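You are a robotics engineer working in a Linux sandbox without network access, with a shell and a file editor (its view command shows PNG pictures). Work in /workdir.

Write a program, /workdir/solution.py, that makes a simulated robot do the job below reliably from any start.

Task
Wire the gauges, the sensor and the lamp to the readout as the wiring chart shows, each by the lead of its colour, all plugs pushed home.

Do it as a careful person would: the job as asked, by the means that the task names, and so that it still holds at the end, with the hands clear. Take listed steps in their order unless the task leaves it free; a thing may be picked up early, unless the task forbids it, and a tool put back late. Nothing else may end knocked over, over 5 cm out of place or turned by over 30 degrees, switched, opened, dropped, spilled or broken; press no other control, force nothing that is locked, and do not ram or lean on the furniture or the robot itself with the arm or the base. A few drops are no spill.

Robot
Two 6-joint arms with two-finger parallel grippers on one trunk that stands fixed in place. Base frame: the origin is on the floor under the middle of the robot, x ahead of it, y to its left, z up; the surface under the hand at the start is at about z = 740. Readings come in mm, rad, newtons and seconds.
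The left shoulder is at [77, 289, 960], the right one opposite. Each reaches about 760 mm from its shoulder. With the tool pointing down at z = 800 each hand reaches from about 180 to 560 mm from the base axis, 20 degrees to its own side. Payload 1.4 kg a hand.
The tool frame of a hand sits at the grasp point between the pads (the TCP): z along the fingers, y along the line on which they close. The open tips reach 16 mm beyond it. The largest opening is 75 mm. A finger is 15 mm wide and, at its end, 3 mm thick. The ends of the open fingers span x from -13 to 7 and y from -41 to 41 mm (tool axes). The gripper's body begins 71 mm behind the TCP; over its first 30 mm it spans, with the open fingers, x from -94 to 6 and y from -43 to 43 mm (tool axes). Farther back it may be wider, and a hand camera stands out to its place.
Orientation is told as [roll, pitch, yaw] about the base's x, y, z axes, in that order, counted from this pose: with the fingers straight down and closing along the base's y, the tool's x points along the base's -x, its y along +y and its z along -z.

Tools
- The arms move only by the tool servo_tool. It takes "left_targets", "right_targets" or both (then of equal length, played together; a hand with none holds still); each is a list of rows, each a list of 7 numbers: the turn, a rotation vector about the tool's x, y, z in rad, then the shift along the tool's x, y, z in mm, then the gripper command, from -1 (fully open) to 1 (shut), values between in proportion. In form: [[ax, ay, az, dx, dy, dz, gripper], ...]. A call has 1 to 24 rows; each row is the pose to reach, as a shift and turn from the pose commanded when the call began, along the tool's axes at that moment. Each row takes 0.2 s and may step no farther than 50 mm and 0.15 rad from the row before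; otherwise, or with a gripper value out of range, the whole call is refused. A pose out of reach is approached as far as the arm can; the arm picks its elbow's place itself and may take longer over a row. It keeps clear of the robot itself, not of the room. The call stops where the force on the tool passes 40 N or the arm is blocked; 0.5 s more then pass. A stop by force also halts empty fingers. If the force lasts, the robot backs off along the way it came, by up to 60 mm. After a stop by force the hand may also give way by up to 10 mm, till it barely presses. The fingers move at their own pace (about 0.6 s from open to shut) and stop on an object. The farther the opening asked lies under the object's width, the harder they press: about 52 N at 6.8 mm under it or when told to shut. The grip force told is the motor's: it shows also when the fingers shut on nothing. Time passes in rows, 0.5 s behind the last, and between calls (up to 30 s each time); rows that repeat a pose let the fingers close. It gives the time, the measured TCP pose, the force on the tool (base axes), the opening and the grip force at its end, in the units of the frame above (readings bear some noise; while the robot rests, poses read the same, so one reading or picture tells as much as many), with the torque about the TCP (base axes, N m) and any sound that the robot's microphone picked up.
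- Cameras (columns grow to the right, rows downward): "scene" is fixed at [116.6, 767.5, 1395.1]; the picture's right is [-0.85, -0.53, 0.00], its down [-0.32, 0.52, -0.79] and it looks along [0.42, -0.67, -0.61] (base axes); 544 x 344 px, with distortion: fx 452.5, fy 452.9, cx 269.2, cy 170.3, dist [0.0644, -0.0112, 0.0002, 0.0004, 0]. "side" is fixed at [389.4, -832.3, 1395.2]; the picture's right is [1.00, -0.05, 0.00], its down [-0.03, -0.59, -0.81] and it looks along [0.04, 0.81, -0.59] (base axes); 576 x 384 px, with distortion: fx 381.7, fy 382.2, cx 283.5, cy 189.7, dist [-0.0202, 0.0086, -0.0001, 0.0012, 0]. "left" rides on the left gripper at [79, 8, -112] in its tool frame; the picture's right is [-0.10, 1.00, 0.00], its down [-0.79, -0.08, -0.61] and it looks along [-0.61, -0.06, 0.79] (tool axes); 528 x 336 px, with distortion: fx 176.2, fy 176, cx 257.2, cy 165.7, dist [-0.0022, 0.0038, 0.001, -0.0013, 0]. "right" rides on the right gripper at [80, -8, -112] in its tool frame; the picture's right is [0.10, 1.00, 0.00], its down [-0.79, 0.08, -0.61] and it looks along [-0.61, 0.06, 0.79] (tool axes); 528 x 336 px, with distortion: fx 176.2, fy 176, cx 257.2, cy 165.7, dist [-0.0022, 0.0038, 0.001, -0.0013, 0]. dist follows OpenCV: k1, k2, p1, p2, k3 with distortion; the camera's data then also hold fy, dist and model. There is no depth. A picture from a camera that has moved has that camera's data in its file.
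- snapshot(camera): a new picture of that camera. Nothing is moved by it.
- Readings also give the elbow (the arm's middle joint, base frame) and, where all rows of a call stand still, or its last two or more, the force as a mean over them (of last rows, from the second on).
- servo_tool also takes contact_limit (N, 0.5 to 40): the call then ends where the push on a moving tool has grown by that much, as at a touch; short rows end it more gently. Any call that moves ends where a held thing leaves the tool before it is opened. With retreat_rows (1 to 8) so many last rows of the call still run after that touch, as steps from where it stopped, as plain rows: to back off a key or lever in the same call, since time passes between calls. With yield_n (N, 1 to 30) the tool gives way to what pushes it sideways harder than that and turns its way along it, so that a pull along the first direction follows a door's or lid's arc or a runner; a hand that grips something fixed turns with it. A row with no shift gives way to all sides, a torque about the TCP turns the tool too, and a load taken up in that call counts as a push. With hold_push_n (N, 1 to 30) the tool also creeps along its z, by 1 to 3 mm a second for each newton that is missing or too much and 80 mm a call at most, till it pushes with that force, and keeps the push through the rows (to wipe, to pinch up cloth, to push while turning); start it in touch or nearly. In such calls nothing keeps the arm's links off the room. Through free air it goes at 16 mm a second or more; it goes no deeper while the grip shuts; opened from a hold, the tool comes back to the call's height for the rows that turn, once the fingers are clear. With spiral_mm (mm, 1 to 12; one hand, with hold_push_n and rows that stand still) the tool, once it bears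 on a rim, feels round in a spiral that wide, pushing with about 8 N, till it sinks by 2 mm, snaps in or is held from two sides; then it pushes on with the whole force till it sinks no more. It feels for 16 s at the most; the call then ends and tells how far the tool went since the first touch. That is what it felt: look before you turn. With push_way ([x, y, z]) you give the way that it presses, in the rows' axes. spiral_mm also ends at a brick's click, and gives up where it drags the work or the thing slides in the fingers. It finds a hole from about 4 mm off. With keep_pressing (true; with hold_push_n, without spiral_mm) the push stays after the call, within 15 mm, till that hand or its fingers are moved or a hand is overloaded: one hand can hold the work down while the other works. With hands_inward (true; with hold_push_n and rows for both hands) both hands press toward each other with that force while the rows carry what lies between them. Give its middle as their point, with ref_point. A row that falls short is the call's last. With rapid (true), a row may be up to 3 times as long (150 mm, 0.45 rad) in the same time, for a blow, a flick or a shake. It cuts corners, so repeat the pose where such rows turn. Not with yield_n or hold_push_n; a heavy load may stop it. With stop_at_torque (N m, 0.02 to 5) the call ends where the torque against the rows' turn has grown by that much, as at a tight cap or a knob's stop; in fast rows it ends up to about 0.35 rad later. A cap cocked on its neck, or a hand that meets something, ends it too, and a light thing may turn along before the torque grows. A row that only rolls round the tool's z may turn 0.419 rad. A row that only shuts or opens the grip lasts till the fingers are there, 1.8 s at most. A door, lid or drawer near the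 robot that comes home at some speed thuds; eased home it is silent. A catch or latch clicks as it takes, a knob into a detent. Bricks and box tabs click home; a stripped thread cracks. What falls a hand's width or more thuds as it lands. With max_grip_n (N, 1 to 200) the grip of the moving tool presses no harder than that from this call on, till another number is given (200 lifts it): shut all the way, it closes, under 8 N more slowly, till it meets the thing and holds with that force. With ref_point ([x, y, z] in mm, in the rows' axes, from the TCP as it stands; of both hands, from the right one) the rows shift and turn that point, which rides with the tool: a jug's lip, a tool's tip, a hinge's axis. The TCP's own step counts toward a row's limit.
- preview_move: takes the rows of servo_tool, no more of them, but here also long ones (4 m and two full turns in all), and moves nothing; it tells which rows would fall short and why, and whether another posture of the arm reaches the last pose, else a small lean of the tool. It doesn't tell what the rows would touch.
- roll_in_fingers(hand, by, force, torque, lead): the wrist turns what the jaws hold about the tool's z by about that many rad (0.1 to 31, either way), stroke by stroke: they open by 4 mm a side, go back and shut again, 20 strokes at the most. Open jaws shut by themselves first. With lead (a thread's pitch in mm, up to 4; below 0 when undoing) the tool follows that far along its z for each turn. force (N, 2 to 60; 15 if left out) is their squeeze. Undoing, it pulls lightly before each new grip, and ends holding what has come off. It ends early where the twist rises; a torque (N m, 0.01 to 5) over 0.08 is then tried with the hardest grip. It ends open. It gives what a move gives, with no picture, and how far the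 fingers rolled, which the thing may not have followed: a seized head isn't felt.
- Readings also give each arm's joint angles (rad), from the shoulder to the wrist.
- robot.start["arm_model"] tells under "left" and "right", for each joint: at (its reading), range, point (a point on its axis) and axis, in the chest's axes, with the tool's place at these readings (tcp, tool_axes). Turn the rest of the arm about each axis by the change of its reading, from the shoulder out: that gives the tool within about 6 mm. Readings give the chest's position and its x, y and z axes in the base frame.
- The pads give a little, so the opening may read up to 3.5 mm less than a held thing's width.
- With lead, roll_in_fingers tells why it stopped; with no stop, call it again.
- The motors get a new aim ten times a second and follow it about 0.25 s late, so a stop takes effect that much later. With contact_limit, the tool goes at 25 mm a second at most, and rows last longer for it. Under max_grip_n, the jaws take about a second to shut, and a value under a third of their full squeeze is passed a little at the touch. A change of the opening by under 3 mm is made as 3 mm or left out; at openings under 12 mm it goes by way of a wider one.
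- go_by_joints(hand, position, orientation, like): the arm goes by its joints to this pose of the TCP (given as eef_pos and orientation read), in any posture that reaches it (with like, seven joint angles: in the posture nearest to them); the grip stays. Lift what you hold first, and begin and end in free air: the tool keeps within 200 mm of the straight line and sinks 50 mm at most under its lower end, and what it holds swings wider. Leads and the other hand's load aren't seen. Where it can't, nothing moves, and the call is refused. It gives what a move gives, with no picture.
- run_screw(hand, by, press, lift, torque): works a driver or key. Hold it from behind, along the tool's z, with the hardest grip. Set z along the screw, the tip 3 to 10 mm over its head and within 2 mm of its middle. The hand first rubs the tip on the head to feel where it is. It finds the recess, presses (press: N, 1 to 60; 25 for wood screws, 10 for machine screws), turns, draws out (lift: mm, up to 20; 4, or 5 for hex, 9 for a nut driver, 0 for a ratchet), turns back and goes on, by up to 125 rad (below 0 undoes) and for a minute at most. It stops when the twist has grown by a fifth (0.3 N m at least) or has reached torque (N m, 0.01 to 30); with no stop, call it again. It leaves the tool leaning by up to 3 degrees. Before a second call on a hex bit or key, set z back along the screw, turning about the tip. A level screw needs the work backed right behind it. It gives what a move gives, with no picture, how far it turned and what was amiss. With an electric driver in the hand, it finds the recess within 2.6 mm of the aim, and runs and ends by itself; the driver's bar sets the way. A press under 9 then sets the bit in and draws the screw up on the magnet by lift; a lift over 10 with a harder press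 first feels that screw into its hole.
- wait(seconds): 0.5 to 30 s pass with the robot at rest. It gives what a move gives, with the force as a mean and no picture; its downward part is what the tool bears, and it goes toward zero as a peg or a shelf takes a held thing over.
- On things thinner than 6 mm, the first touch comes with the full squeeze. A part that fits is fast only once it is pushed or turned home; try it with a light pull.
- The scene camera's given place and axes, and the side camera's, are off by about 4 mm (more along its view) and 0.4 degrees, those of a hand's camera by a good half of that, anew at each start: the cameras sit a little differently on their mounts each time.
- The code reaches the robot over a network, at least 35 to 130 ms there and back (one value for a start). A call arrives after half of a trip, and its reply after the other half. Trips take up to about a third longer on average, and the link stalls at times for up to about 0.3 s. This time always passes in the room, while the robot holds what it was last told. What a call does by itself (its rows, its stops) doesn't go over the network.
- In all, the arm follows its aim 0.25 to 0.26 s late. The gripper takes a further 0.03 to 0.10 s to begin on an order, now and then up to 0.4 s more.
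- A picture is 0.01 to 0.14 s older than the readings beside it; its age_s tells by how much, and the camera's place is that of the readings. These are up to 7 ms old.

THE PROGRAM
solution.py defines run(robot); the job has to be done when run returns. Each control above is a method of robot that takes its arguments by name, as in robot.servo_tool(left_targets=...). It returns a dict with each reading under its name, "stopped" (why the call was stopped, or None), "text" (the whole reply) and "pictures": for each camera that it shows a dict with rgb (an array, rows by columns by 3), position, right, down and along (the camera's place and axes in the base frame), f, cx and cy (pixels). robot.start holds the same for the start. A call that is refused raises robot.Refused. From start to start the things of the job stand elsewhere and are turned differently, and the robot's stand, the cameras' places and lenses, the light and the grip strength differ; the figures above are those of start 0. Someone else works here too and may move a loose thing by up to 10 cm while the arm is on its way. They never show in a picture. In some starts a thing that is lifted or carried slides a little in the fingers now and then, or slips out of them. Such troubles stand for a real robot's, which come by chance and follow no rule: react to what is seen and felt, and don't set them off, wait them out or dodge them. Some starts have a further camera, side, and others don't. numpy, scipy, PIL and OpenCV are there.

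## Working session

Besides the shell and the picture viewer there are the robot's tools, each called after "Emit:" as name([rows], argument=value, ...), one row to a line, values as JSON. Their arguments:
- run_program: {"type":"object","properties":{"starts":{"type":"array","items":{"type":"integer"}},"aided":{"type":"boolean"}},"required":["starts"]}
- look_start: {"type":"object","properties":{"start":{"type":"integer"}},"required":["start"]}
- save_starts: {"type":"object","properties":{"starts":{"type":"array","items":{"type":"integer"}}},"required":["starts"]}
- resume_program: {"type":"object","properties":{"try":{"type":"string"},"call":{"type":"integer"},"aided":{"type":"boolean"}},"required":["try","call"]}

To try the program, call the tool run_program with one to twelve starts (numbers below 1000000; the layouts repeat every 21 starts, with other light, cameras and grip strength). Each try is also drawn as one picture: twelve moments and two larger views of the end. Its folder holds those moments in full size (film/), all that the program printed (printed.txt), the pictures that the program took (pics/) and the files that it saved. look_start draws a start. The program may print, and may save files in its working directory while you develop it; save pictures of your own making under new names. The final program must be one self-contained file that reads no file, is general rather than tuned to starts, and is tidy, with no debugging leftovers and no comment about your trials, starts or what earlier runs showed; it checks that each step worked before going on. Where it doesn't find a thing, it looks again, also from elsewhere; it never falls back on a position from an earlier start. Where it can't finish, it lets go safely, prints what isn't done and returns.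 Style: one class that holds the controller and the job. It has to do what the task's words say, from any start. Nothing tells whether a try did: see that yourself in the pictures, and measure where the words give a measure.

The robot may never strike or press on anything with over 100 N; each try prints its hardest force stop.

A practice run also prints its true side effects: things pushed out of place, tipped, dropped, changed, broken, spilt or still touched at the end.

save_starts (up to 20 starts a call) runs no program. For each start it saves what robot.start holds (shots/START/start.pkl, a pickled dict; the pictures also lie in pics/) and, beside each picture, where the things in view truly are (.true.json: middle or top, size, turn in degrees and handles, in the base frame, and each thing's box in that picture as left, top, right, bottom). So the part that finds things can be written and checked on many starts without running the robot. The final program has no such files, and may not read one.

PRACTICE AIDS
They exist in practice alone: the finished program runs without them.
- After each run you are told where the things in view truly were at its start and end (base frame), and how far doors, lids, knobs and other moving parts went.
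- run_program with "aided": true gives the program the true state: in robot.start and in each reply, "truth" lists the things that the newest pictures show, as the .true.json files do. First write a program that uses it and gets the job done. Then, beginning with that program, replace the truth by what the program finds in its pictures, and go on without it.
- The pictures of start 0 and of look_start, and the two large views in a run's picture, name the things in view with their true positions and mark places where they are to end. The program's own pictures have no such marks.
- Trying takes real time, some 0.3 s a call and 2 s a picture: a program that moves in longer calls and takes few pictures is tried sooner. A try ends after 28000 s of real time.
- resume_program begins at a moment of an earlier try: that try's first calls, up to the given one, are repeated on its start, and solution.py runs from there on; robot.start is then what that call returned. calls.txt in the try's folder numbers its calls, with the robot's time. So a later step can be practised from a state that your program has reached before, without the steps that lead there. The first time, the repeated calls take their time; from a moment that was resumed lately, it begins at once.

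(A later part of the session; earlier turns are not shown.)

```bash
cd /workdir; sed -n 288,324p src/30_job.py; cat src/40_run.py; cat harness.py
```

```text
    def survey(self, hand):
        """Look over the hand's side of the table; after each look, give the plugs found so far."""
        plugs = []
        self.maps = {name: np.full(MAP_SHAPE, np.nan, np.float32) for name in PIN_LENGTH}
        for x, y, z, heading, tilt in VIEWPOINTS:
            goal = tool_pose((x, SIDE[hand] * y, z), SIDE[hand] * heading, tilt)
            if self.room(hand, [goal], GRASP_OPENING) < 5:
                continue
            self.opening[hand] = GRASP_OPENING
            self.travel(hand, goal)
            view = self.look(hand)
            self.chart_table(view)
            for _, plug in find_plugs(view, self.colour):
                if all(np.linalg.norm(plug[:2, 3] - other[:2, 3]) > 20 for other in plugs):
                    plugs.append(plug)
            yield plugs

    # ------------------------------------------------------------ taking a plug

    @staticmethod
    def grasp_pose(plug, tilt, yaw):
        """The tool's pose on a lying plug; with no yaw, the camera is on the side of the lead."""
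        tool = tool_pose((0, 0, 0), heading_of(plug) + yaw, tilt)
        across = carry(plug, (0, 0, -6)) - carry(tool, GRIP_POINT)
        return shift(*across[:2], plug[2, 3] - 6 - carry(tool, FINGERTIPS)[:, 2].min()) @ tool

    def plan_grasp(self, hand, plug, ways, margin=3):
        """The first of these ways that has room, or None."""
        for way in ways:
            tool = self.grasp_pose(plug, *way)
            outward = shift(*3 * margin * unit(tool[:2, 3] - self.chain[hand].points[0, :2]), HOVER)
            if (self.room(hand, [tool, shift(0, 0, HOVER) @ tool], GRASP_OPENING) > margin
                    and self.posture_for(hand, outward @ tool)):
                return way
        return None



def run(robot):
    Wiring(robot).wire()
"""Development wrapper: logs, overlays, states for resuming."""
import inspect, re, pickle, os, glob, numpy as np, cv2, time
import wiring
from wiring import *
import builtins
LOG=[None]
def print(*a):
    if LOG[0] is None: builtins.print(*a)
    else: builtins.print(*a,file=LOG[0],flush=True)
wiring.print=print
np.set_printoptions(precision=1,suppress=True,linewidth=220)
LAST={}
def tap(name):
    f=getattr(wiring,name)
    def g(*a,**k): LAST[name]=r=f(*a,**k); return r
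    setattr(wiring,name,g)
for n in ('register','find_held','find_plugs','find_cable'): tap(n)
def overlay(view,k=2,extra=(),edges=True):
    im=cv2.resize((255*(view.rgb/255)**.75).astype(np.uint8),None,fx=k,fy=k,interpolation=cv2.INTER_CUBIC)
    def dots(P,c):
        for u in (view.project(P)+.5)*k-.5:
            if np.isfinite(u).all() and abs(u).max()<5000: cv2.circle(im,tuple(int(round(x*16)) for x in u),12,c,-1,cv2.LINE_AA,4)
    if edges:
        P=bench_edges(view)[0]
        if len(P): dots(P,(255,0,255))
        dots(np.array([p for p in SOCKETS.values() if (p-view.eye)@view.frame[:3,2]>20]).reshape(-1,3),(0,255,0))
    for plug in extra:
        dots(carry(plug,box_outline(np.zeros(3),PLUG_HALF,PLUG_ROUNDING,carry(inverse(plug),view.eye),3)[0]),(0,255,255)); dots(carry(plug,[(0,0,z) for z in (18,22,26,30)]),(255,255,0))
    return im
class Spy:
    def __init__(s,robot,job): s._r=robot; s._j=job; s.start=robot.start; s.Refused=robot.Refused; s.n=0; s.truth=None
    def __getattr__(s,name):
        f=getattr(s._r,name)
        def call(**kw):
            r=f(**kw); s.n+=1; s.truth=r.get('truth')
            m=re.search(r'heard[^\n]*',r['text'])
            if m: print('   SOUND',s.n,m[0][:70])
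            if r.get('stopped'): print('   STOP',s.n,r['stopped'])
            elif 'out of reach' in r['text']: print('   REACH',s.n)
            s._j.watch()
            return r
        return call
def lie(p): return '%s h%.0f'%(p[:2,3].round(),heading_of(p))
def hd(p): return '%s a%.0f'%(p[[0,2],3],pin_angle(p))
class Dev(Wiring):
    def __init__(s,robot,state=None):
        spy=Spy(robot,s); s.k=0; LOG[0]=open('log.txt','w')
        if state:
            s.__dict__.update(pickle.load(open(glob.glob(f'/workdir/runs/{state[0]}*/state_{state[1]}.pkl')[0],'rb'))); s.robot=spy; spy.n=s.calls
        else: super().__init__(spy); pickle.dump(robot.start,open('start.pkl','wb'))
    def mark(s,name):
        s.calls=s.robot.n; print('MARK',name,'call',s.calls,'t',s.reading['t'],'look',s.k)
        d={k:v for k,v in s.__dict__.items() if k not in('robot','last','raw')}; d['reading']={k:v for k,v in s.reading.items() if k!='pictures'}
        pickle.dump(d,open(f'state_{name}.pkl','wb'))
    def place(s,hand,picture):
        tool=s.where(hand); view=super().place(hand,picture); c,_,backing=LAST['register']; corr=difference(c@tool,tool)
        s.k+=1; s.last=view
        print(f'  look {s.k} {hand} call {s.robot.n} backing',round(backing),'corr',corr[:3],np.degrees(corr[3:]),s.versus(hand))
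        v=replace(view,rgb=view.rgb.astype(np.uint8),blocked=view.blocked.astype(np.uint8))
        pickle.dump(dict(view=v,raw={k:x for k,x in picture.items() if k!='rgb'},reading={k:x for k,x in s.reading.items() if k!='pictures'},hand=hand,tool=s.where(hand),read=s.read(hand),held=s.held[hand],truth=s.truth(),colour=s.colour,mount=s.mounting[hand],width=s.width(hand),seated=dict(s.seated)),open(f'look_{s.k:03d}.pkl','wb'))
        return view
    def truth(s):
        if not s.robot.truth: return []
        O=pickle.load(open('/workdir/O.pkl','rb'))[int(os.getcwd().split('start')[-1].split('_')[0])%21]
        return [(t['name'],np.array(t['centre'])-(*O[:2],740),t['yaw'],t['tilt']) for t in s.robot.truth if t['name'].endswith('plug')]
    def versus(s,hand):
        T=s.truth()
        if not T or s.held[hand] is None: return ''
        P=s.where(hand)@s.held[hand]; t=min(T,key=lambda t:np.linalg.norm(t[1]-P[:3,3]))
        mid=(PIN_LENGTH[t[0].split()[0]]-12)/2
        return 'T-e %s tilt %d/%.0f'%((carry(inverse(P),t[1])-(0,0,mid)).round(1),t[3],np.degrees(np.arccos(abs(P[2,2]))))
    def survey(s,hand):
        for plugs in super().survey(hand):
            print('  survey',s.k,*['%.2f %s;'%(c,lie(p)) for c,p in LAST['find_plugs']]); yield plugs
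    def pick(s,hand,plug,way):
        print('  PICK',lie(plug),way); super().pick(hand,plug,way); print('  held',s.k,'w',s.width(hand),hd(s.held[hand]),s.versus(hand))
    def pinch(s,hand,plug,spot,way):
        print('  PINCH',lie(plug),'at',lie(spot),way); super().pinch(hand,plug,spot,way); print('  held',s.k,'w',s.width(hand))
    def plan_rest(s,hand):
        t=super().plan_rest(hand); print('  REST',lie(t@s.held[hand])); return t
    def check_held(s,hand,*a):
        r=super().check_held(hand,*a); print('  check',s.k,'clear %.1f w'%LAST['find_held'][1],s.width(hand),hd(LAST['find_held'][0]),s.versus(hand)); return r
    def plan_socket(s,hand,name):
        s.mark(f'{name}_held'); s.target=name; f=super().plan_socket(hand,name); print('  socket',name,'heading %.0f'%heading_of(f),'lean %.0f'%np.degrees(np.arccos(min(1,f[:3,2]@socket_frame(name)[:3,2])))); return f
    def grip(s,hand,opening,*a):
        super().grip(hand,opening,*a)
        if opening==0: print('  grip w',s.width(hand))
    def watch(s):
        T=s.truth(); W=s.__dict__.setdefault('watched',{})
        for name,c in s.seated.items():
            fr=socket_frame(name); C=[t for t in T if t[0].startswith(c)]
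            if not C: continue
            t=min(C,key=lambda t:np.linalg.norm(t[1]-carry(fr,(0,0,-16))))
            p=np.r_[carry(inverse(fr),t[1])+(0,0,16-(PIN_LENGTH[c]-12)/2),t[3]/3]
            if np.linalg.norm(p[:3])>60: continue
            if name not in W or np.abs(W[name]-p).max()>1.2:
                W[name]=p; print('  WATCH',s.robot.n,name,p[:3].round(),t[3],[f.function for f in inspect.stack(0)[3:9] if f.filename.endswith('wiring.py')])
    def line_up(s,hand,socket):
        r=super().line_up(hand,socket); print('  short %.1f'%r,hd(s.held[hand]),s.versus(hand)); return r
    def insert(s,hand,name):
        super().insert(hand,name); s.mark(f'{name}_done')
    def let_go(s,hand,opening):
        if opening==RELEASE_OPENING and getattr(s,'target',None): s.seated[s.target]=s.colour; s.watch()
        super().let_go(hand,opening)
    def press(s,hand,socket,spot,force,*a):
        r=super().press(hand,socket,spot,force,*a)
        T=[t for t in s.truth() if t[0].startswith(s.colour)]; tr=''
        if T:
            t=min(T,key=lambda t:np.linalg.norm(t[1]-socket[:3,3])); tr='true %s %d'%((carry(inverse(socket),t[1])+(0,0,16+PIN_LENGTH[s.colour]-(PIN_LENGTH[s.colour]-12)/2)).round(),t[3])
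        if abs(force)>4: print('  press',force,s.pin_place(hand,socket).round(1),'F',(s.reading[hand+'_ft_force']@socket[:3,:3]).round(),'snap' in s.reading['text'],tr)
        return r
def pivoted(held,angle):
    P=np.array([-5,0,2.5]); return shift(P)@turn([0,np.radians(angle-pin_angle(held)),0])@shift(-P)@held
def getlook(run,k):
    d=pickle.load(open(glob.glob(f'/workdir/runs/{run}*/look_{k:03d}.pkl')[0],'rb')); v=d['view']; d['view']=replace(v,rgb=v.rgb.astype(np.float32),blocked=v.blocked.astype(np.float32))
    for c in hand_hulls(d['width']): d['view'].cover(carry(d['tool'],c))
    return d
```

```bash
cd /workdir; cat src/10_vision.py
```

```text
# ---------------------------------------------------------------- vision

@dataclass
class View:
    """A picture with its camera; `blocked` marks where the robot hides the scene."""

    rgb: np.ndarray
    frame: np.ndarray
    focal: np.ndarray
    centre: np.ndarray
    lens: np.ndarray
    blocked: np.ndarray

    @classmethod
    def of(cls, picture):
        rotation = nearest_rotation(np.array([picture[k] for k in ("right", "down", "along")]).T)
        return cls(picture["rgb"].astype(np.float32), pose(rotation, picture["position"]),
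                   np.array([picture["f"], picture.get("fy", picture["f"])]),
                   np.array([picture["cx"], picture["cy"]]),
                   np.array(picture.get("dist", np.zeros(5)), float),
                   np.zeros(picture["rgb"].shape[:2], np.float32))

    @property
    def eye(self):
        return self.frame[:3, 3]

    def moved(self, correction):
        return replace(self, frame=correction @ self.frame)

    def project(self, points):
        local = (np.asarray(points, float) - self.eye) @ self.frame[:3, :3]
        depth = np.maximum(local[..., 2], 1.0)
        x, y = local[..., 0] / depth, local[..., 1] / depth
        k1, k2, p1, p2, k3 = self.lens
        r = np.minimum(x * x + y * y, 3.5)
        gain = 1 + r * (k1 + r * (k2 + r * k3))
        return self.centre + self.focal * np.stack(
            [x * gain + 2 * p1 * x * y + p2 * (r + 2 * x * x),
             y * gain + 2 * p2 * x * y + p1 * (r + 2 * y * y)], -1)

    def rays(self, pixels):
        normal = (np.asarray(pixels, float).reshape(-1, 1, 2) - self.centre) / self.focal
        normal = cv2.undistortPoints(normal, np.eye(3), self.lens).reshape(-1, 2)
        return unit(np.c_[normal, np.ones(len(normal))] @ self.frame[:3, :3].T)

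    def sees(self, pixels):
        return sample(self.blocked, pixels, outside=1.0) < 0.01

    def cover(self, points):
        """Mark the picture where the hull of these points is."""
        pixels = np.clip(self.project(points), -9999, 9999).round().astype(np.int32)
        cv2.fillConvexPoly(self.blocked, cv2.convexHull(pixels), 1)

    def block(self, spheres):
        """Mark the picture where these spheres are."""
        around = np.linspace(0, 2 * np.pi, 12, endpoint=False)[:, None]
        for *middle, radius in spheres:
            way = middle - self.eye
            distance = np.linalg.norm(way)
            if way @ self.frame[:3, 2] >= 1.2 * radius:
                a = unit(np.cross(way, self.frame[:3, 1]))
                rim = np.cos(around) * a + np.sin(around) * np.cross(way / distance, a)
                self.cover(middle + rim * radius / np.sqrt(1 - (radius / distance) ** 2))


def sample(image, pixels, outside=None, method=cv2.INTER_LINEAR):
    """The image's values at pixels of any shape; beyond its border `outside`, or the border's."""
    shape = pixels.shape[:-1]
    flat = np.clip(pixels, -9999, 9999).reshape(-1, 2).astype(np.float32)
    count = len(flat)
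    flat = np.vstack([flat, np.zeros((1024 - count % 1024, 2), np.float32)]).reshape(-1, 1024, 2)
    border = cv2.BORDER_REPLICATE if outside is None else cv2.BORDER_CONSTANT
    values = cv2.remap(image, flat, None, method, borderMode=border, borderValue=outside or 0)
    return values.reshape((-1,) + image.shape[2:])[:count].reshape(shape + image.shape[2:])


def ramp(values, low, high):
    return np.clip((values - low) / (high - low), 0, 1)


def likeness(rgb, colour):
    """For each pixel, from 0 to 1, how much it has this colour."""
    hue, saturation, value = np.moveaxis(cv2.cvtColor(rgb / 255, cv2.COLOR_RGB2HSV), -1, 0)
    if colour == "black":
        around = cv2.morphologyEx(cv2.blur(value, (3, 3)), cv2.MORPH_CLOSE, np.ones((41, 41)))
        value = value / (around + 0.02)
        return ramp(value, 0.7, 0.3) * ramp(saturation * value, 0.2, 0.1)
    off = np.abs((hue - HUES[colour] + 180) % 360 - 180)
    width = 25 if colour in ("blue", "green") else 12
    return ramp(off, width + 2, width - 4) * ramp(saturation, 0.22, 0.52) * ramp(value, 0.08, 0.16)


def image_normals(view, points, ways):
    pixels = view.project(points)
    along = unit(view.project(points + 0.5 * ways) - pixels)
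    return pixels, along, np.stack([-along[..., 1], along[..., 0]], -1)


def find_edges(view, points, ways, reach):
    """Search across each projected edge for the picture's; gives pixels, normals, strength."""
    pixels, along, normal = image_normals(view, points, ways)
    steps = np.arange(-reach - 1, reach + 1.01, 0.25)
    grid = (pixels[:, None, None] + normal[:, None, None] * steps[:, None, None]
            + along[:, None, None] * np.array([-1.0, 0, 1])[:, None])
    profile = sample(view.rgb, grid, method=cv2.INTER_CUBIC).mean(2)
    change = np.linalg.norm(profile[:, 6:] - profile[:, :-6], axis=2)
    peak = change.argmax(1)
    inner = np.clip(peak, 1, change.shape[1] - 2)
    a, b, c = (change[np.arange(len(peak)), inner + k] for k in (-1, 0, 1))
    offset = steps[inner + 3] + 0.125 * (a - c) / np.minimum(a - 2 * b + c, -1e-6)
    found = pixels + normal * offset[:, None]
    clear = view.sees(found + 2 * normal) & view.sees(found - 2 * normal)
    return found, normal, np.where((peak == inner) & clear, b, 0)


def edge_evidence(view, points, ways, weights, frames, blur):
    """For each of the frames, how well the picture's edges back the edges carried by it."""
    image = cv2.GaussianBlur(view.rgb, (0, 0), blur)
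    across = blur * image_normals(view, points, ways)[2]
    pixels = view.project(points @ frames[:, :3, :3].swapaxes(1, 2) + frames[:, None, :3, 3])
    change = np.linalg.norm(sample(image, pixels + across) - sample(image, pixels - across), axis=2)
    return ((np.minimum(change, 35) - 12) * view.sees(pixels)) @ weights


def fit_step(view, frame, points, found, normals, weights, scale, prior):
    """One robust step that moves `frame` (in its own axes) so that its points meet the picture's.

    The prior is the frame that was expected and the inverse of its covariance.
    """
    pixels = view.project(carry(frame, points))
    error = ((found - pixels) * normals).sum(1)
    slope = np.stack([((view.project(carry(frame, points + step)) - pixels) * normals).sum(1) * 10
                      for step in 0.1 * np.eye(3)], 1)
    jacobian = np.c_[slope, np.cross(points, slope)]
    weights = weights / (1 + (error / scale) ** 2) ** 2
    expected, information = prior
    total = jacobian.T @ (jacobian * weights[:, None]) + information
    pull = jacobian.T @ (weights * error) + information @ twist_of(inverse(frame) @ expected)
    return frame @ screw(np.linalg.solve(total, pull)), error, total


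def spread(millimetres, degrees):
    """The covariance of a pose with these standard deviations."""
    return np.diag(sizes(millimetres, degrees) ** 2)


def bench_edges(view):
    """The edges of the housings and of the display that this view can see, and their weights.

    Edges that crowd together in the picture are easily mistaken and count for little.
    """
    low, high = box_limits(HOUSINGS.values())
    parts = [box_outline((a + b) / 2, (b - a) / 2, HOUSING_ROUNDING, view.eye, 4)
             for a, b in zip(low, high)]
    x0, x1, y0, y1 = DISPLAY
    top = HOUSINGS["readout"][4]
    long = [(x, y, top) for x in (x0, x1) for y in np.linspace(y0 + 3, y1 - 3, 28)]
    short = [(x, y, top) for y in (y0, y1) for x in np.linspace(x0 + 3, x1 - 3, 7)]
    parts.append((np.array(long + short), np.repeat(np.eye(3)[[1, 0]], [56, 14], 0), np.ones(70)))
    points, ways, outer = (np.concatenate(part) for part in zip(*parts))
    keep = ~hidden(points, view.eye, low + 1.5, high - 1.5) & view.sees(view.project(points))
    keep &= ((points - view.eye) @ view.frame[:3, 2] > 25)
    keep &= ~hidden(points, view.eye, *box_limits(FITTINGS, HOUSINGS["lamp"][4]))
    points, ways, outer = points[keep], ways[keep], outer[keep]
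    pixels, along, normal = image_normals(view, points, ways)
    apart = pixels - pixels[:, None]
    along, across = (np.abs(np.einsum("ijk,ik->ij", apart, way)) for way in (along, normal))
    in_line = ((along < 4) & (across < 0.7)).sum(1)
    beside = ((along < 4) & (across < 4)).sum(1) > in_line
    weights = np.where(outer, 1.0, 0.3) * np.where(points[:, 2] < 3, 0.7, 1)
    weights *= np.where(beside, 0.2, 1)
    keep = np.arange(len(points)) % np.maximum(in_line // 2, 1) == 0
    return points[keep], ways[keep], weights[keep]


def socket_frame(name):
    """At the socket's mouth, with z the way in."""
    return tool_pose(SOCKETS[name], 0, 90 if name in DEVICE_SOCKETS else 0)


def find_socket(view, name, reach):
    """The pixel of a socket's dark hole in its light ring, within `reach` pixels, or None."""
    frame = socket_frame(name)
    radius = 3.0 if name in WIDE_SOCKETS else 2.0
    around = np.linspace(0, 2 * np.pi, 12, endpoint=False)
    circle = np.c_[np.cos(around), np.sin(around), np.zeros(12)]
    hole, ring = (view.project(carry(frame, circle * r)) for r in (0.45 * radius, radius + 0.8))
    if (unit(frame[:3, 3] - view.eye) @ frame[:3, 2] < 0.3 or np.ptp(ring, axis=0).min() < 3.5
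            or not view.sees(ring).all()):
        return None
    steps = np.linspace(-reach, reach, 41)
    moves = np.stack(np.meshgrid(steps, steps), -1).reshape(-1, 1, 2)
    grey = np.log(view.rgb.mean(2) + 10)
    inside, outside = (sample(grey, p + moves, method=cv2.INTER_CUBIC) for p in (hole, ring))
    score = outside.mean(1) - inside.mean(1)
    best = score.argmax()
    even = (outside[best] - inside[best].mean()).min() > 0.3 * score[best]
    if score[best] < 0.12 or not even or np.abs(moves[best]).max() > 0.93 * reach:
        return None
    return view.project(frame[:3, 3]) + moves[best, 0]


def fit_bench(view, pivot, doubt, frame):
    """Fit the bench, first taken to have its pivot at `frame`, to the picture.

    Gives that frame, its covariance and the weight of the edges that back it.
    """
    prior = (shift(pivot), np.linalg.inv(doubt))
    points, ways, weights = bench_edges(view.moved(shift(pivot) @ inverse(frame)))
    if len(points) < 10:
        return frame, doubt, 0
    for reach in (4, 3, 3, 2.5, 2, 1.5, 1.5, 1.5):
        now = view.moved(shift(pivot) @ inverse(frame))
        found, normals, strength = find_edges(now, points, ways, reach)
        if reach in (4, 2):
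            zoom = {name: max(1, 0.8 * view.focal[0] / np.linalg.norm(spot - now.eye))
                    for name, spot in SOCKETS.items()}
            holes = {name: find_socket(now, name, reach * zoom[name]) for name in SOCKETS}
            holes = {name: pixel for name, pixel in holes.items() if pixel is not None}
        spots = np.reshape([SOCKETS[name] for name in holes], (-1, 3)).repeat(2, 0)
        pixels = np.reshape(list(holes.values()), (-1, 2)).repeat(2, 0)
        across = np.reshape([np.eye(2) / zoom[name] for name in holes], (-1, 2))
        trust = np.r_[weights * ramp(strength, 8, 30), np.full(len(spots), 6.0)]
        frame, error, total = fit_step(
            view, frame, np.vstack([points, spots]) - pivot, np.vstack([found, pixels]),
            np.vstack([normals, across]), 2 * trust, reach / 2, prior)
    return frame, np.linalg.inv(total), trust @ np.exp(-(error / 0.7) ** 2)


def register(view, pivot, doubt):
    """Correct a view's pose by the bench that it shows.

    The view may be off by a shift and a turn about the pivot, of the covariance `doubt`.
    Gives the correction, its covariance and the weight of the edges that back it.
    """
    points, ways, weights = bench_edges(view)
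    if len(points) < 10:
        return np.eye(4), doubt, 0
    root, dice = np.linalg.cholesky(doubt), np.random.default_rng(0)
    best, start = (-np.inf, None), np.zeros(6)
    for _ in range(REGISTER_TRIES):
        frame, covariance, backing = fit_bench(view, pivot, doubt, shift(pivot) @ screw(root @ start))
        strain = np.linalg.solve(root, twist_of(shift(-pivot) @ frame))
        if backing - 0.5 * strain @ strain > best[0]:
            best = (backing - 0.5 * strain @ strain, (shift(pivot) @ inverse(frame), covariance, backing))
        start = np.zeros(6)
        for width, blur in ((1.3, 3.0), (0.5, 2.0), (0.2, 1.2)):
            draws = start + width * dice.standard_normal((500, 6))
            twists = draws @ root.T
            frames = np.tile(shift(pivot), (len(draws), 1, 1))
            frames[:, :3, :3] = Rotation.from_rotvec(twists[:, 3:]).as_matrix()
            frames[:, :3, 3] += twists[:, :3]
            score = edge_evidence(view, points[::2], ways[::2], 2 * weights[::2],
                                  frames @ shift(-pivot), blur)
            start = draws[np.argmax(score - 4 * (draws ** 2).sum(1))]
    return best[1]


def locate_bench(views):
    """The bench frame in the base frame, from views given in the base frame."""
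    marks = {"blue": "micrometer", "green": "ring gauge", "yellow": "sensor"}
    grid = np.stack(np.meshgrid(np.arange(200, 520, 5.0), np.arange(-260, 260, 5.0),
                                [TABLE_HEIGHT], indexing="ij"), -1).reshape(-1, 3)
    score = np.zeros(len(grid))
    for view in views:
        for colour, name in marks.items():
            x0, x1, y0, y1, top = HOUSINGS[name]
            spots = [(x, y, z) for y in np.linspace(y0 + 6, y1 - 6, 4)
                     for x, z in ((x0, 8), (x0, 30), (x0 + 6, top), (x0 + 25, top), (x1 - 5, top))]
            image = cv2.GaussianBlur(likeness(view.rgb, colour), (0, 0), 1.5)
            score += sample(image, view.project(grid[:, None] + spots), outside=0.0).mean(1)
    rough = shift(grid[score.argmax()])
    steps = np.arange(-36, 37, 3.0)
    frames = np.array([shift(x, y, 0) @ turn([0, 0, np.radians(angle)])
                       for x in steps for y in steps for angle in range(-6, 7, 2)])
    score = np.zeros(len(frames))
    for view in views:
        view = view.moved(inverse(rough))
        points, ways, weights = bench_edges(view)
        if len(points):
            score += edge_evidence(view, points[::2], ways[::2], weights[::2], frames, 1.5)
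    return rough @ frames[score.argmax()]
```

```bash
cd /workdir; cat src/20_plugs.py; cat lg2.py; cat sheet.py; cat t30.py; cat t21.py
```

```text
def on_table(points, margin):
    x0, x1, y0, y1 = TABLE
    x, y = points[..., 0], points[..., 1]
    return (x > x0 + margin) & (x < x1 - margin) & (y > y0 + margin) & (y < y1 - margin)


def on_plane(view, pixels, height):
    rays = view.rays(pixels)
    return view.eye + rays * (height - view.eye[2]) / np.minimum(rays[:, 2:], -1e-3)


def table_map(view, height, step, middle=None, size=None):
    """Points of a level plane over the table, their pixels, and which of them the view sees."""
    if middle is None:
        bounds = np.reshape(TABLE, (2, 2))
        middle, size = bounds.mean(1), np.ptp(bounds, axis=1) / 2
    xs, ys = (np.arange(-s, s + 0.01, step) + m for s, m in zip(size * np.ones(2), middle))
    grid = np.stack(np.meshgrid(xs, ys, [height]), -1)[:, :, 0]
    pixels = view.project(grid)
    seen = view.sees(pixels) & on_table(grid, 2) & ((grid - view.eye) @ view.frame[:3, 2] > 20)
    low, high = box_limits([*HOUSINGS.values(), *FITTINGS, CHART_ROOM])
    seen[seen] = ~hidden(grid[seen], view.eye, low - 1, high + 1)
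    return grid, pixels, seen


def at_places(chart, points):
    """The values of a map of the whole table at these points."""
    return sample(chart, (points[..., :2] - (TABLE[0], TABLE[2])) / MAP_STEP, outside=0.0)


def long_marks(marks, length):
    """Where the marks join up to at least this length, as a cable does and a plug's sleeve does not."""
    _, labels, boxes, _ = cv2.connectedComponentsWithStats(cv2.dilate(np.uint8(marks), np.ones((3, 3))))
    return (np.hypot(boxes[:, 2], boxes[:, 3]) > length)[labels] & (labels > 0)


def plug_outline(view, plug):
    """The silhouette of a plug's body: points and ways in its frame, pixels, outward normals."""
    points, ways, outer = box_outline(np.zeros(3), PLUG_HALF, PLUG_ROUNDING,
                                      carry(inverse(plug), view.eye), 3)
    points, ways = points[outer], ways[outer]
    pixels, _, normals = image_normals(view, carry(plug, points), ways @ plug[:3, :3].T)
    normals *= np.sign(((pixels - view.project(plug[:3, 3])) * normals).sum(1))[:, None]
    return points, ways, pixels, normals


def match_plug(view, tint, plugs, reach, step):
    """Which of these plug poses, shifted in the picture, fits best: score, pose and pixel."""
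    steps = np.arange(-reach, reach + 0.01, step)
    moves = np.stack(np.meshgrid(steps, steps), -1).reshape(-1, 1, 2)
    best = (-1, None, None)
    for plug in plugs:
        _, _, rim, normals = plug_outline(view, plug)
        middle = view.project(plug[:3, 3])
        inside, outside = (sample(tint, rim + k * normals + moves) for k in (-1.5, 1.5))
        shape = (np.clip(1.6 * (inside - outside), -0.5, 1) * view.sees(rim + moves)).mean(1)
        score = shape * sample(tint, (rim + middle) / 2 + moves).mean(1)
        if score.max() > best[0]:
            best = (score.max(), plug, middle + moves[score.argmax(), 0])
    return best


def tail_evidence(view, tint, dark, plug):
    """How plainly a dark sleeve and a cable leave the rear of this plug, from 0 to 1."""
    _, _, rim, normals = plug_outline(view, plug)
    hull = cv2.convexHull((rim + 1.5 * normals).astype(np.float32))

    def shown(image, points):
        pixels = view.project(carry(plug, points))
        free = view.sees(pixels) & [cv2.pointPolygonTest(hull, tuple(map(float, p)), False) < 0
                                    for p in pixels]
        return (sample(image, pixels) @ free + 0.3) / (free.sum() + 1)

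    sleeve = shown(dark, [(0, y, z) for y in (-2, 0, 2) for z in (-19, -21.5, -24)])
    steps = np.arange(3, 34, 3.0)
    cable = max(shown(tint, np.c_[droop * steps, (slant + bend * steps) * steps, -28 - steps])
                for droop, slant, bend in product((0, 0.15), np.linspace(-0.4, 0.4, 9), (-0.012, 0, 0.012)))
    return 0.4 * sleeve + 0.6 * cable


def find_plugs(view, colour, middle=None, size=None):
    """The plugs of a colour that lie on the table, as (score, pose), the surest first."""
    tint, dark = (likeness(view.rgb, c).astype(np.float32) for c in (colour, "black"))
    grid, pixels, seen = table_map(view, PLUG_HALF[0], 2.0, middle, size)
    bulk = cv2.blur(sample(tint, pixels) * seen, (7, 7))
    peaks = np.argwhere((bulk > 0.55) & (bulk == cv2.dilate(bulk, np.ones((9, 9)))))
    plugs, tried = [], []
    for row, column in sorted(peaks, key=lambda peak: -bulk[tuple(peak)]):
        place = grid[row, column]
        if len(tried) > 40 or any(np.linalg.norm(place - other) < 12 for other in tried):
            continue
        tried.append(place)
        scale = view.focal[0] / ((place - view.eye) @ view.frame[:3, 2])
        heading = 0
        for turns, reach, step in ((range(0, 180, 15), 14, 2), (range(-9, 10, 3), 3, 0.75)):
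            guesses = [lying_plug(*place[:2], heading + angle) for angle in turns]
            score, plug, pixel = match_plug(view, tint, guesses, reach * scale, step * scale)
            place, heading = on_plane(view, pixel, PLUG_HALF[0])[0], heading_of(plug)
            if score < 0.3:
                break
        if score > 0.4 and box_distance(place, *box_limits(HOUSINGS.values())) > 5 and on_table(place, 4):
            ends = [lying_plug(*place[:2], heading + angle) for angle in (0, 180)]
            tails = [tail_evidence(view, tint, dark, plug) for plug in ends]
            plugs.append((0.6 * score + 0.4 * max(tails), ends[np.argmax(tails)]))
    plugs.sort(key=lambda found: -found[0])
    return [(score, plug) for k, (score, plug) in enumerate(plugs) if score > 0.5
            and all(np.linalg.norm(plug[:2, 3] - other[:2, 3]) > 17 for _, other in plugs[:k])]


def fit_plug(view, colour, plug, doubt, reach=3):
    """Refine a plug's pose, of covariance `doubt`, on the edges of its body.

    Gives the pose, its covariance and the share of its outline that the picture backs.
    """
    prior = (plug, np.linalg.inv(doubt))
    tint = likeness(view.rgb, colour).astype(np.float32)
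    for reach in (reach, reach, 2, 2, 1.5, 1.5):
        points, ways, pixels, outward = plug_outline(view, plug)
        found, normals, strength = find_edges(view, carry(plug, points), ways @ plug[:3, :3].T,
                                              reach)
        drop = sample(tint, found - 2 * outward) - sample(tint, found + 2.5 * outward)
        weights = 3 * ramp(strength, 8, 30) * ramp(drop, 0.1, 0.5)
        plug, error, total = fit_step(view, plug, points, found + 0.2 * outward, normals,
                                      weights, reach / 2, prior)
    return plug, np.linalg.inv(total), np.mean((np.abs(error) < 0.7) & (weights > 0.5))


def plug_guesses(view, plug, unsure):
    """How a plug that was found on the table may lie, as (pose, covariance, score).

    It lies flat, or its stiff cable holds it up, rolled to any angle.  The table's height is
    known with the variance `unsure`.
    """
    guesses = [(plug, spread((np.sqrt(0.5 + unsure), 3, 3), (5, 2, 2)), 0.25)]
    for roll in (-22, 0, 22, 45):
        rolled = plug @ turn([0, 0, np.radians(roll)])
        sight = np.r_[unit(carry(inverse(rolled), view.eye)), 0, 0, 0]
        guesses.append((rolled @ shift(3 * sight[:3]),
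                        spread(2.5, (8, 8, 12)) + 36 * np.outer(sight, sight), 0))
    return guesses


def richness(rgb, colour):
    """How much of this colour each pixel holds; a white gloss does not change it."""
    if colour == "black":
        return -rgb.mean(-1) / 2
    pure = cv2.cvtColor(np.float32([[[HUES[colour], 1, 1]]]), cv2.COLOR_HSV2RGB).ravel()
    return rgb @ unit(pure - pure.mean())


def held_edges(plug, up):
    """The edges of a held plug that run from finger to finger, as its camera sees them from behind.

    Gives points, with the ways that lead off the rear face, for the front of the upper side, the
    rear face's upper edge, its lower edge beside the sleeve, and the sleeve's foot.
    """
    steps = np.linspace(-1, 1, 21)
    square = np.array([(a, b, 0) for a in steps for b in steps if max(abs(a), abs(b)) == 1])
    core = square * (PLUG_HALF - PLUG_ROUNDING) @ plug[:3, :3].T
    middle, beside = np.linspace(-5, 5, 9), np.array([-6, -5.3, -4.6, 4.6, 5.3, 6])
    edges = []
    for end, out, columns in ((1, up, middle), (-1, up, middle), (-1, -up, beside)):
        aside = columns[:, None] - core[:, 1]
        bulge = np.sqrt(np.maximum(PLUG_ROUNDING ** 2 - aside ** 2, 0))
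        last = np.argmax(core @ out + np.where(bulge > 0, bulge, -99), 1)
        points = core[last] + np.outer(bulge[np.arange(len(last)), last], out)
        points[:, 1] = columns
        edges.append((points + carry(plug, (0, 0, end * (PLUG_HALF[2] - PLUG_ROUNDING))), out))
    around = np.linspace(-1, 1, 7)[:, None]
    ring = np.cos(around) * unit(up - plug[:3, 2] * (plug[:3, 2] @ up)) + np.sin(around) * (0, 1, 0)
    return edges + [(carry(plug, (0, 0, -PLUG_HALF[2])) + SLEEVE_RADIUS * ring, -ring)]


def find_held(view, colour, held, width):
    """A held plug's pose, from a view in the tool frame, and how clearly the plug shows.

    The view tells the plug's angle and its place across the line of sight; poses close to `held`
    are favoured.  The opening of the fingers tells how far the plug is rolled about its pin, but
    not which way.  The upper side, seen at a slant, is glossy and may have lost its colour.
    """
    up = np.cross(unit((held[:3, 3] - view.eye) * (1, 0, 1)), (0, 1, 0))
    steps = np.linspace(-2.5, 2.5, 61)
    moves = np.outer(2.5 * steps, up)[:, None]
    roll = np.radians(np.interp(width, (15.5, 16.5, 17.7, 18.6, 19), (0, 10, 20, 30, 45)))

    def contrast(points, ways, plain=0.0):
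        inside, outside = (sample(view.rgb, view.project(points + k * ways + moves),
                                  method=cv2.INTER_CUBIC) for k in (-0.8, 0.8))
        return np.sqrt(np.maximum(richness(inside - outside, colour),
                                  plain * np.linalg.norm(inside - outside, axis=-1))).mean(1)

    best = (-np.inf, held, 0)
    for step, roll in product(steps, {roll, -roll}):
        plug = held @ turn([0, np.radians(8 * step), 0])
        if plug[:3, 2] @ up < 0:
            continue
        (front, _), (crease, _), rear, foot = held_edges(plug @ turn([0, 0, roll]), up)
        clear = contrast(*rear) + (contrast(*foot) if colour != "black" else 0)
        side_shows = ramp(view.project(front[4])[1] - view.project(crease[4])[1], 1, 2.5)
        runs_on = contrast(front[[2, 6]] + [(0, -8, 0), (0, 8, 0)], up, 0.6)      # as a cable would
        apart = steps ** 2 + step ** 2
        scores = (clear + 0.7 * contrast(crease - 0.6 * up, up, 0.6)
                  + side_shows * (contrast(front, up, 0.6) - 0.3 * runs_on - 1.5)
                  - 0.15 * apart + 1.2 * np.exp(-apart / 0.4))
        k = scores.argmax()
        if scores[k] > best[0]:
            best = (scores[k], shift(moves[k, 0]) @ plug, clear[k])
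    return best[1:]


def find_cable(marks_at, spot, reach):
    """The stretch of cable nearest to a spot, and how well it shows; both given like lying plugs."""
    line = np.array([(PLUG_HALF[0] - LEAD_RADIUS, 0, z) for z in range(-10, 11, 2)])
    moves = [(y, angle) for y in np.arange(-reach, reach + 0.1) for angle in range(-30, 31, 10)]
    spots = [lying_plug(*carry(spot, (0, y, 0))[:2], heading_of(spot) + angle) for y, angle in moves]
    scores = marks_at(np.array([carry(other, line) for other in spots])).mean(1)
    best = np.argmax(scores - 0.1 * np.square(np.divide(moves, (reach, 30))).sum(1))
    return scores[best], spots[best]


def trace_cable(marks, plug):
    """Spots on the cable that leaves a lying plug, from a map of its colour."""
    spots, spot = [], plug @ shift(0, 0, -30)
    for _ in range(12):
        score, spot = find_cable(lambda points: at_places(marks, points), spot @ shift(0, 0, -18), 8)
        if score > 0.3:
            spots.append(spot)
    return spots


def find_mounting(views):
    """How far a hand's camera sits from where it is said to, from views in the tool frame.

    The open fingers are matched as dark wedges before a lighter ground.
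    """
    edges = np.vstack([FINGER_EDGES, FINGER_EDGES * (1, -1, 1)])
    points = np.linspace(edges[:, 0], edges[:, 1], 9, axis=1)
    _, _, outward = image_normals(views[0], points, unit(edges[:, 1:] - edges[:, :1]))
    middles = views[0].project(np.repeat([(-2, 39, 5), (-2, -39, 5)], 3, 0))[:, None]
    outward *= np.sign(((views[0].project(points) - middles) * outward).sum(-1, keepdims=True))
    greys = [np.log(view.rgb.mean(2) + 10) for view in views]
    best = np.zeros(3)
    for reach, step in ((11, 1), (1.5, 0.2)):
        steps = np.arange(-reach, reach + 0.01, step)
        moves = best + np.stack(np.meshgrid(steps, steps, steps), -1).reshape(-1, 3)
        pixels = views[0].project(points.reshape(-1, 3) - moves[:, None])
        across = 0.8 * outward.reshape(-1, 2)
        rise = np.array([sample(grey, pixels + across) - sample(grey, pixels - across)
                         for grey in greys])
        best = moves[np.minimum(rise, 0.4 + 0.3 * rise).mean((0, 2)).argmax()]
    return best


import sys,glob,re
for run in sys.argv[1:]:
  for f in sorted(glob.glob(f'/workdir/runs/{run}*/log.txt')):
    print('==',f.split('/')[-2]); out=[]
    for l in open(f):
        l=l.rstrip().replace('[0. 0.] share 0.00','').replace('pitch 0.0 roll 0.0 share 0.00','').replace(' share 0.00','')
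        l=re.sub(r' \(the readings are from after.*','',l); l=re.sub(r'\s+',' ',l).strip().replace('[ ','[').replace(' ]',']').replace('. ',' ').replace('.]',']')
        if l.startswith(('look','down','cable','pinched')): continue
        if l.startswith('table') and out and out[-1].startswith('table'): out.pop()
        if l.startswith(('press','pivot')):
            l=l.replace(' False','').replace(' True','!').replace('true ','T')
            if out and out[-1][:5]==l[:5]: out[-1]+=' |'+l[5:]; continue
        out.append(l)
    print('\n'.join(out))
import sys; from harness import *; import util
run=sys.argv[1]; ks=[int(x) for x in sys.argv[2].split(',')]; k=float(sys.argv[3]) if len(sys.argv)>3 else 1.5; crop=int(sys.argv[4]) if len(sys.argv)>4 else 0
ims=[]
for n in ks:
    d=getlook(run,n); ex=[] if d['held'] is None else [d['tool']@d['held']]
    im=overlay(d['view'],k,ex if len(sys.argv)<6 else [],len(sys.argv)<6)
    if crop: im=im[int((160-crop)*k):int((160+crop)*k),int((257-crop)*k):int((257+crop)*k)]
    ims.append(util.lab(im[::-1,::-1],n))
util.save('a',util.grid(ims,max(1,min(len(ims),1600//ims[0].shape[1]))))
import sys; from harness import *
for run in sys.argv[1:]:
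    print(run); last={}
    fs=sorted(glob.glob(f'runs/{run}*/look_*.pkl'))
    for f in fs:
        d=pickle.load(open(f,'rb'))
        for name,c in d['seated'].items():
            fr=socket_frame(name)
            T=[t for t in d['truth'] if t[0].startswith(c)]
            if not T: continue
            t=min(T,key=lambda t:np.linalg.norm(t[1]-carry(fr,(0,0,-16))))
            p=carry(inverse(fr),t[1])+(0,0,16-(PIN_LENGTH[c]-12)/2)
            if np.linalg.norm(p)>60: continue
            key=(tuple(np.round(p)),)
            if name not in last or np.abs(last[name]-p).max()>1.2:
                print(' ',f[-7:-4],d['hand'],name,c,p.round(1),'tilt',t[3]); last[name]=p
import sys,pickle; from harness import *
O=pickle.load(open('O.pkl','rb'))
def job(s):
    st=pickle.load(open(f'shots/{s}/start.pkl','rb'))
    j=Wiring.__new__(Wiring); j.to_bench=shift(-O[s][0],-O[s][1],-740)
    chest=j.to_bench@pose(np.transpose(st["chest axes"]),st["chest position"])
    j.chain={h:Chain.of(st['arm_model'][h],chest) for h in HANDS}; j.fixes={h:[] for h in HANDS}; j.seated={}; return j
if __name__=='__main__':
  j=job(0); print(np.degrees(j.chain['left'].limits))
  plug=lying_plug(0,0,180); tool=j.grasp_pose(plug,-30,180); held=squared(inverse(tool)@plug@turn([0,0,np.pi])); print(held)
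  for s in range(21):
    j=job(s); out=[]
    for c,dev,ch in WIRING:
        hand='left' if DEVICE_SOCKETS[dev][1]>0 else 'right'
        r={h:j.room(hand,[tool_pose(SOCKETS[ch],h)@shift(0,0,z)@inverse(held) for z in (-16,-75)],26) for h in range(-50,51,10)}
        ok=[h for h in r if r[h]>3]
        out.append(f"{ch}:{min(ok) if ok else '-'}..{max(ok) if ok else '-'}({max(r.values()):.0f})")
        j.seated[dev]=c; j.seated[ch]=c
    print(s,np.round(O[s][:2]),*out)
def restore(run,mark):
    j=Dev.__new__(Dev); j.__dict__.update(pickle.load(open(glob.glob(f'runs/{run}*/state_{mark}.pkl')[0],'rb'))); return j
```

```bash
cd /workdir; grep -il pop runs/*/log.txt; grep -i pop runs/02[5-9]*/log.txt | head; ls runs | tail -20; grep -h SOUND runs/02*/log.txt | sed 's/SOUND [0-9]*//' | sort | uniq -c
```

```text
runs/026_start0/log.txt
runs/026_start12/log.txt
runs/026_start0/log.txt:   SOUND 59 heard: pop
runs/026_start0/log.txt:   SOUND 79 heard: pop
runs/026_start0/log.txt:   SOUND 112 heard: pop
runs/026_start0/log.txt:   SOUND 132 heard: pop
runs/026_start12/log.txt:   SOUND 67 heard: pop
runs/026_start12/log.txt:   SOUND 87 heard: pop
runs/026_start12/log.txt:   SOUND 121 heard: pop
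runs/026_start12/log.txt:   SOUND 142 heard: pop
017_start0
018_start0
019_start0
020_start0
021_start0
022_start0
023_start0
024_start0
025_start0
025_start2
026_start0
026_start12
027_start0
027_start21
028_start0
028_start12
029_start12
029_start2
030_start0
030_start2
      8     heard: pop
     46     heard: snap
```

```bash
cd /workdir; python lg2.py 029 | grep -E "^(==|press|socket|short|SOUND|STOP|WATCH|Trying)" | cut -c1-330 | head -90
```

```text
== 029_start12
socket micrometer heading -0 lean 0
press 6 [1 9.4 4.3] F [-3 -1 -7] T[2 9 0] 87
short 2.3 [0.1 13.3] a-52 T-e [1.5 2.1 0.1] tilt 87/90
press 6 [-0.6 0.9 2] F [-5 1 -12] T[1 0 0] 88 | 6 [2.4 0.4 2.1] F [-2 0 -6] T[5 0 0] 87 | 6 [-3.2 0.4 6.3] F [2 -1 -5] T[-1 0 4] 87 | 10 [-3.9 0.2 9.9] F [2 0 -5] T[-1 0 7] 88 | 14 [-4.9 0.7 12.2] F [3 -0 -10] T[-1 0 8] 87 | 18 [-4.8 1.2 13.9] F [-5 -1 -18] T[-1 0 9] 87 | 22 [-5.4 1.2 15.2] F [-8 1 -22] T[-1 0 9] 86
STOP 73 stopped in row 7 (left hand): the arm was blocked; the commanded pose is now the measured one
press 26 [-2.2 0.6 9.8] F [2 -0 -0] T[-2 0 9] 85 | 6 [0.9 3.6 1.7] F [-1 0 -9] T[3 3 0] 87 | 6 [-1.8 -0.3 2.5] F [-3 1 -8] T[0 0 1] 87 | 6 [-1.5 3 1.8] F [-1 -1 -7] T[1 3 0] 87 | 6 [2.3 -2.5 2.1] F [-3 1 -7] T[4 -2 0] 87 | 6 [5.1 1 2.1] F [-2 0 -8] T[7 1 0] 87 | 6 [-6.2 0.8 1.8] F [1 1 -6] T[-4 1 0] 87
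Trying again: the red pin did not find its socket.
socket micrometer heading -0 lean 0
press 6 [-1.1 8.4 25] F [0 -0 -8] T[-6 8 -3] 86
short 23.0 [12.8 -5.7] a-47 T-e [0.9 2 -3] tilt 86/90
Trying again: there is no room for the left hand at socket micrometer.
socket micrometer heading -0 lean 0
press 6 [1.3 8.8 6.9] F [-2 -1 -9] T[1 8 0] 90
short 4.9 [-0.4 8.7] a-47 T-e [0.9 2.5 0.6] tilt 90/90
press 6 [-1.8 0.7 8.9] F [2 -0 -5] T[0 0 7] 90 | 10 [-2.2 0.9 11.4] F [-1 -1 -9] T[0 0 9] 90 | 14 [-2.4 1 13.2] F [-1 -1 -12] T[0 0 10] 90
SOUND 193 heard: snap
press 18 [-4 1.3 18.4] F [2 -1 -12]! T[0 0 14] 90 | 22 [-4 1.8 19.6] F [-3 -0 -22] T[0 0 14] 89
WATCH 195 micrometer [0 0 0] 89 ['connect', 'wire_lead', 'wire']
STOP 209 stopped in row 2 (left hand): the force on the tool passed its limit at 40 N
socket 3 heading 60 lean 0
press 6 [0.3 9.1 3.5] F [-2 -0 -7] T[0 10 1] 1
short 1.5 [-0.4 13.7] a-42 T-e [1.4 0.6 1.9] tilt 1/1
press 6 [-1.1 -0.3 9.3] F [0 1 -6] T[0 1 9] 2 | 10 [-1.3 -0.5 11.4] F [0 -1 -7] T[-0 0 10] 1 | 14 [-1.3 -0.2 13.5] F [1 -0 -13] T[-0 0 11] 1
SOUND 249 heard: snap
press 18 [-2.3 -0.5 17.7] F [0 -1 -15]! T[-0 0 15] 1 | 22 [-1.3 -0 18.9] F [-3 -1 -21] T[-0 0 15] 0
WATCH 251 3 [-0 0 1] 0 ['connect', 'wire_lead', 'wire']
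Trying again: the fingers missed the yellow plug.
socket height gauge heading -0 lean 0
press 6 [0.3 9.9 2] F [1 0 -6] T[1 10 0] 89
short -0.0 [-1.4 14.4] a-51 T-e [0.6 0.2 -0.1] tilt 89/89
press 6 [-0.9 0.3 10.9] F [-9 2 -11] T[0 0 9] 89 | 10 [-1.9 -0.6 12.8] F [-6 0 -14] T[-1 0 10] 89
SOUND 334 heard: snap
press 14 [-3.1 0.7 17.7] F [1 0 -13]! T[0 0 14] 89 | 18 [-2.7 1 18.9] F [-11 0 -25] T[-1 0 14] 88
WATCH 336 height gauge [-1 0 0] 88 ['connect', 'wire_lead', 'wire']
socket 2 heading 80 lean 0
press 6 [-1.4 10.4 4.4] F [-2 -1 -5] T[-1 11 1] 2
short 2.4 [-0.1 12.9] a-45 T-e [0 1.1 1.1] tilt 2/1
press 6 [-1.3 -0.5 9.4] F [-1 -0 -6] T[-1 0 9] 1 | 10 [-2.1 -0.3 11.8] F [-2 -1 -10] T[-1 0 10] 2 | 14 [-2 -0.2 13.4] F [-1 -0 -14] T[-1 0 11] 2 | 18 [-2.2 0.4 14.7] F [-1 -1 -18] T[-1 0 12] 2 | 22 [-2.4 0.3 15.8] F [-1 1 -23] T[-1 0 12] 2 | 26 [-2.6 1.2 16.9] F [-1 1 -27] T[-1 0 12] 2 | 30 [-2.6 3.8 19.3] F [-2 1 -31] T[-1 0 12
Trying again: the yellow pin did not find its socket.
socket 2 heading 75 lean 0
press 6 [-0 9.5 3.3] F [-0 0 -6] T[-0 10 1] 3
short 1.3 [-2 11.9] a-38 T-e [0 1 1.1] tilt 3/1
press 6 [-1.6 0.1 8.9] F [-1 -1 -5] T[-1 0 8] 2 | 10 [-2 0.4 11.2] F [-0 1 -11] T[-1 0 9] 3 | 14 [-2.1 0.1 12.1] F [-3 -1 -17] T[-1 0 10] 3 | 18 [-2.3 0.4 13.6] F [-4 -0 -18] T[-1 0 11] 3 | 22 [-2.5 0.7 16.2] F [-2 -2 -21] T[-1 0 13] 3
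SOUND 501 heard: snap
press 26 [-2.8 1.3 19.1] F [-3 0 -24]! T[-1 0 15] 3 | 30 [-2.5 3.5 21] F [-3 0 -30] T[-1 0 15] 3
WATCH 503 2 [-0 2 1] 4 ['connect', 'wire_lead', 'wire']
socket ring gauge heading -0 lean 0
press 6 [2.5 7.8 -2.7] F [0 -1 -7] T[7 4 0] 88
short -4.7 [-4.3 19] a-52 T-e [3.9 -7 2.6] tilt 89/90
press 6 [-1.5 -1.5 1.9] F [-2 -0 -7] T[2 -5 0] 89 | 6 [3.6 -1.6 2] F [-3 -1 -8] T[7 -6 0] 89 | 6 [-3.9 -1 2] F [0 -2 -5] T[-1 -5 0] 88 | 6 [1.3 0.9 2.3] F [-2 0 -5] T[5 -3 0] 89 | 6 [-0.8 -4.1 2.1] F [-2 -1 -7] T[2 -8 0] 89 | 6 [-1.3 1 1.7] F [-1 -1 -7] T[2 -3 0] 89 | 6 [1.2 -4.4 2.4] F [-2 2 -7] T[5 -8 0] 89 | 6 [6.4 -2.6 1.5] 
Trying again: the blue pin did not find its socket.
socket ring gauge heading -0 lean 0
press 6 [1.2 7.9 0.3] F [-2 1 -4] T[5 6 0] 88
short -1.7 [-2.3 16] a-51 T-e [2.7 -4.7 1.7] tilt 88/90
press 6 [1.8 -2.9 2.1] F [2 -0 -6] T[4 -4 0] 88 | 6 [3.3 -1.7 2.2] F [-1 -1 -8] T[5 -3 0] 89 | 6 [-3.4 -2.7 2.1] F [-2 2 -7] T[0 -3 0] 88 | 6 [2.1 1.1 2] F [-0 -0 -6] T[4 0 0] 88 | 6 [-3 -4.1 2.5] F [-0 -1 -6] T[-1 -5 0] 88 | 6 [-2.9 1.3 9.4] F [-0 -1 -7] T[0 0 8] 89 | 10 [-4.1 0.7 12.1] F [2 -0 -9] T[-1 0 9] 89 | 14 [-4.2 -0.1 
SOUND 675 heard: snap
press 18 [-5.4 -0.6 19.3] F [-0 -1 -16]! T[-1 0 14] 89 | 22 [-5.3 -2 20.5] F [-2 -2 -22] T[-1 0 14] 88
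WATCH 677 ring gauge [-1 0 0] 88 ['connect', 'wire_lead', 'wire']
socket 1 heading 170 lean 0
press 6 [0.1 10.8 4.3] F [-1 -1 -6] T[-1 10 1] 3
short 2.3 [-1.8 12.2] a-40 T-e [-1.7 0.3 2] tilt 3/1
press 6 [-1.4 -0.2 9.2] F [-0 2 -6] T[-1 0 8] 2 | 10 [-0.7 0.4 10.9] F [-1 -1 -10] T[-1 0 10] 3 | 14 [-0.9 1.3 13.5] F [0 0 -12] T[-1 0 10] 3 | 18 [-1.6 1.7 15.4] F [-1 -1 -17] T[-1 0 11] 3 | 22 [-1.7 2.3 17.3] F [-1 -1 -21] T[-1 0 11] 3 | 26 [-2.1 4.1 20.3] F [-2 2 -26] T[-1 0 12] 3
SOUND 718 heard: snap
press 30 [-4 4.8 27.2] F [0 -1 -27]! T[-1 0 15] 3
WATCH 719 1 [2 0 1] 5 ['connect', 'wire_lead', 'wire']
WATCH 720 1 [-0 0 0] 1 ['grip', 'let_go', 'insert']
socket sensor heading -0 lean 0
press 6 [0.1 8.6 3.9] F [-0 -0 -6] T[1 9 0] 90
short 1.9 [-1.2 13.3] a-50 T-e [1.9 -2.4 1.2] tilt 90/89
press 6 [-1.8 -0.4 4.6] F [1 -1 -6] T[0 0 3] 90 | 10 [-3 -1 7.3] F [0 -0 -6] T[0 0 4] 90 | 14 [-3.5 -1.2 9.3] F [2 -1 -11] T[0 0 6] 89
SOUND 777 heard: snap
press 18 [-4.3 -1.5 14] F [1 -1 -13]! T[0 0 10] 90 | 22 [-4.4 -2.3 15.4] F [-3 -2 -21] T[0 0 10] 89
WATCH 779 sensor [0 0 0] 89 ['connect', 'wire_lead', 'wire']
socket TRIG heading -55 lean 0
press 6 [-0.4 9 4.3] F [-4 0 -7] T[1 8 1] 1
short 2.3 [-0 12.1] a-42 T-e [1 -1.1 1.3] tilt 1/1
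press 6 [-1.3 0.8 4.7] F [-1 -0 -6] T[1 -1 4] 2 | 10 [-2.4 0.8 7.1] F [-1 1 -10] T[1 -1 6] 1 | 14 [-1.7 0.1 9.1] F [-0 -0 -12] T[1 -1 7] 1 | 18 [-2 -0.3 11.8] F [-0 -1 -16] T[0 -0 8] 1 | 22 [-2 -0.9 13.7] F [-0 -2 -20] T[0 -0 9] 1 | 26 [-2 -2.5 15.2] F [-1 0 -24] T[0 -0 9] 0 | 30 [-2.2 -3.6 17] F [-1 0 -28] T[0 -0 9] 0 | 6 [3.5 
SOUND 841 heard: snap
STOP 841 stopped in row 2 (right hand): the force on the tool passed its limit at 40 N
press 26 [0.7 0.6 7.3] F [-2 0 -4]! T[0 -0 7] 0
WATCH 842 TRIG [-0 1 -3] 1 ['connect', 'wire_lead', 'wire']
socket lamp heading -0 lean 0
press 6 [0.2 9.4 2.5] F [-1 -0 -6] T[1 10 0] 89
short 0.5 [-1.9 14.2] a-51 T-e [1 -1.7 0.8] tilt 89/89
press 6 [-1.5 -0.6 3.4] F [3 0 -5] T[-1 0 2] 89 | 10 [-2.8 -0.9 5.5] F [4 0 -7] T[-1 0 3] 89 | 14 [-3.6 -1 8.3] F [6 0 -9] T[-1 0 5] 89
SOUND 877 heard: snap
press 18 [-4.4 -1.2 13.2] F [8 -1 -12]! T[0 0 9] 89 | 22 [-4.2 -2.2 15.5] F [-2 -1 -22] T[-1 0 10] 88
WATCH 879 lamp [-1 0 0] 88 ['connect', 'wire_lead', 'wire']
socket OUT heading -65 lean 0
```

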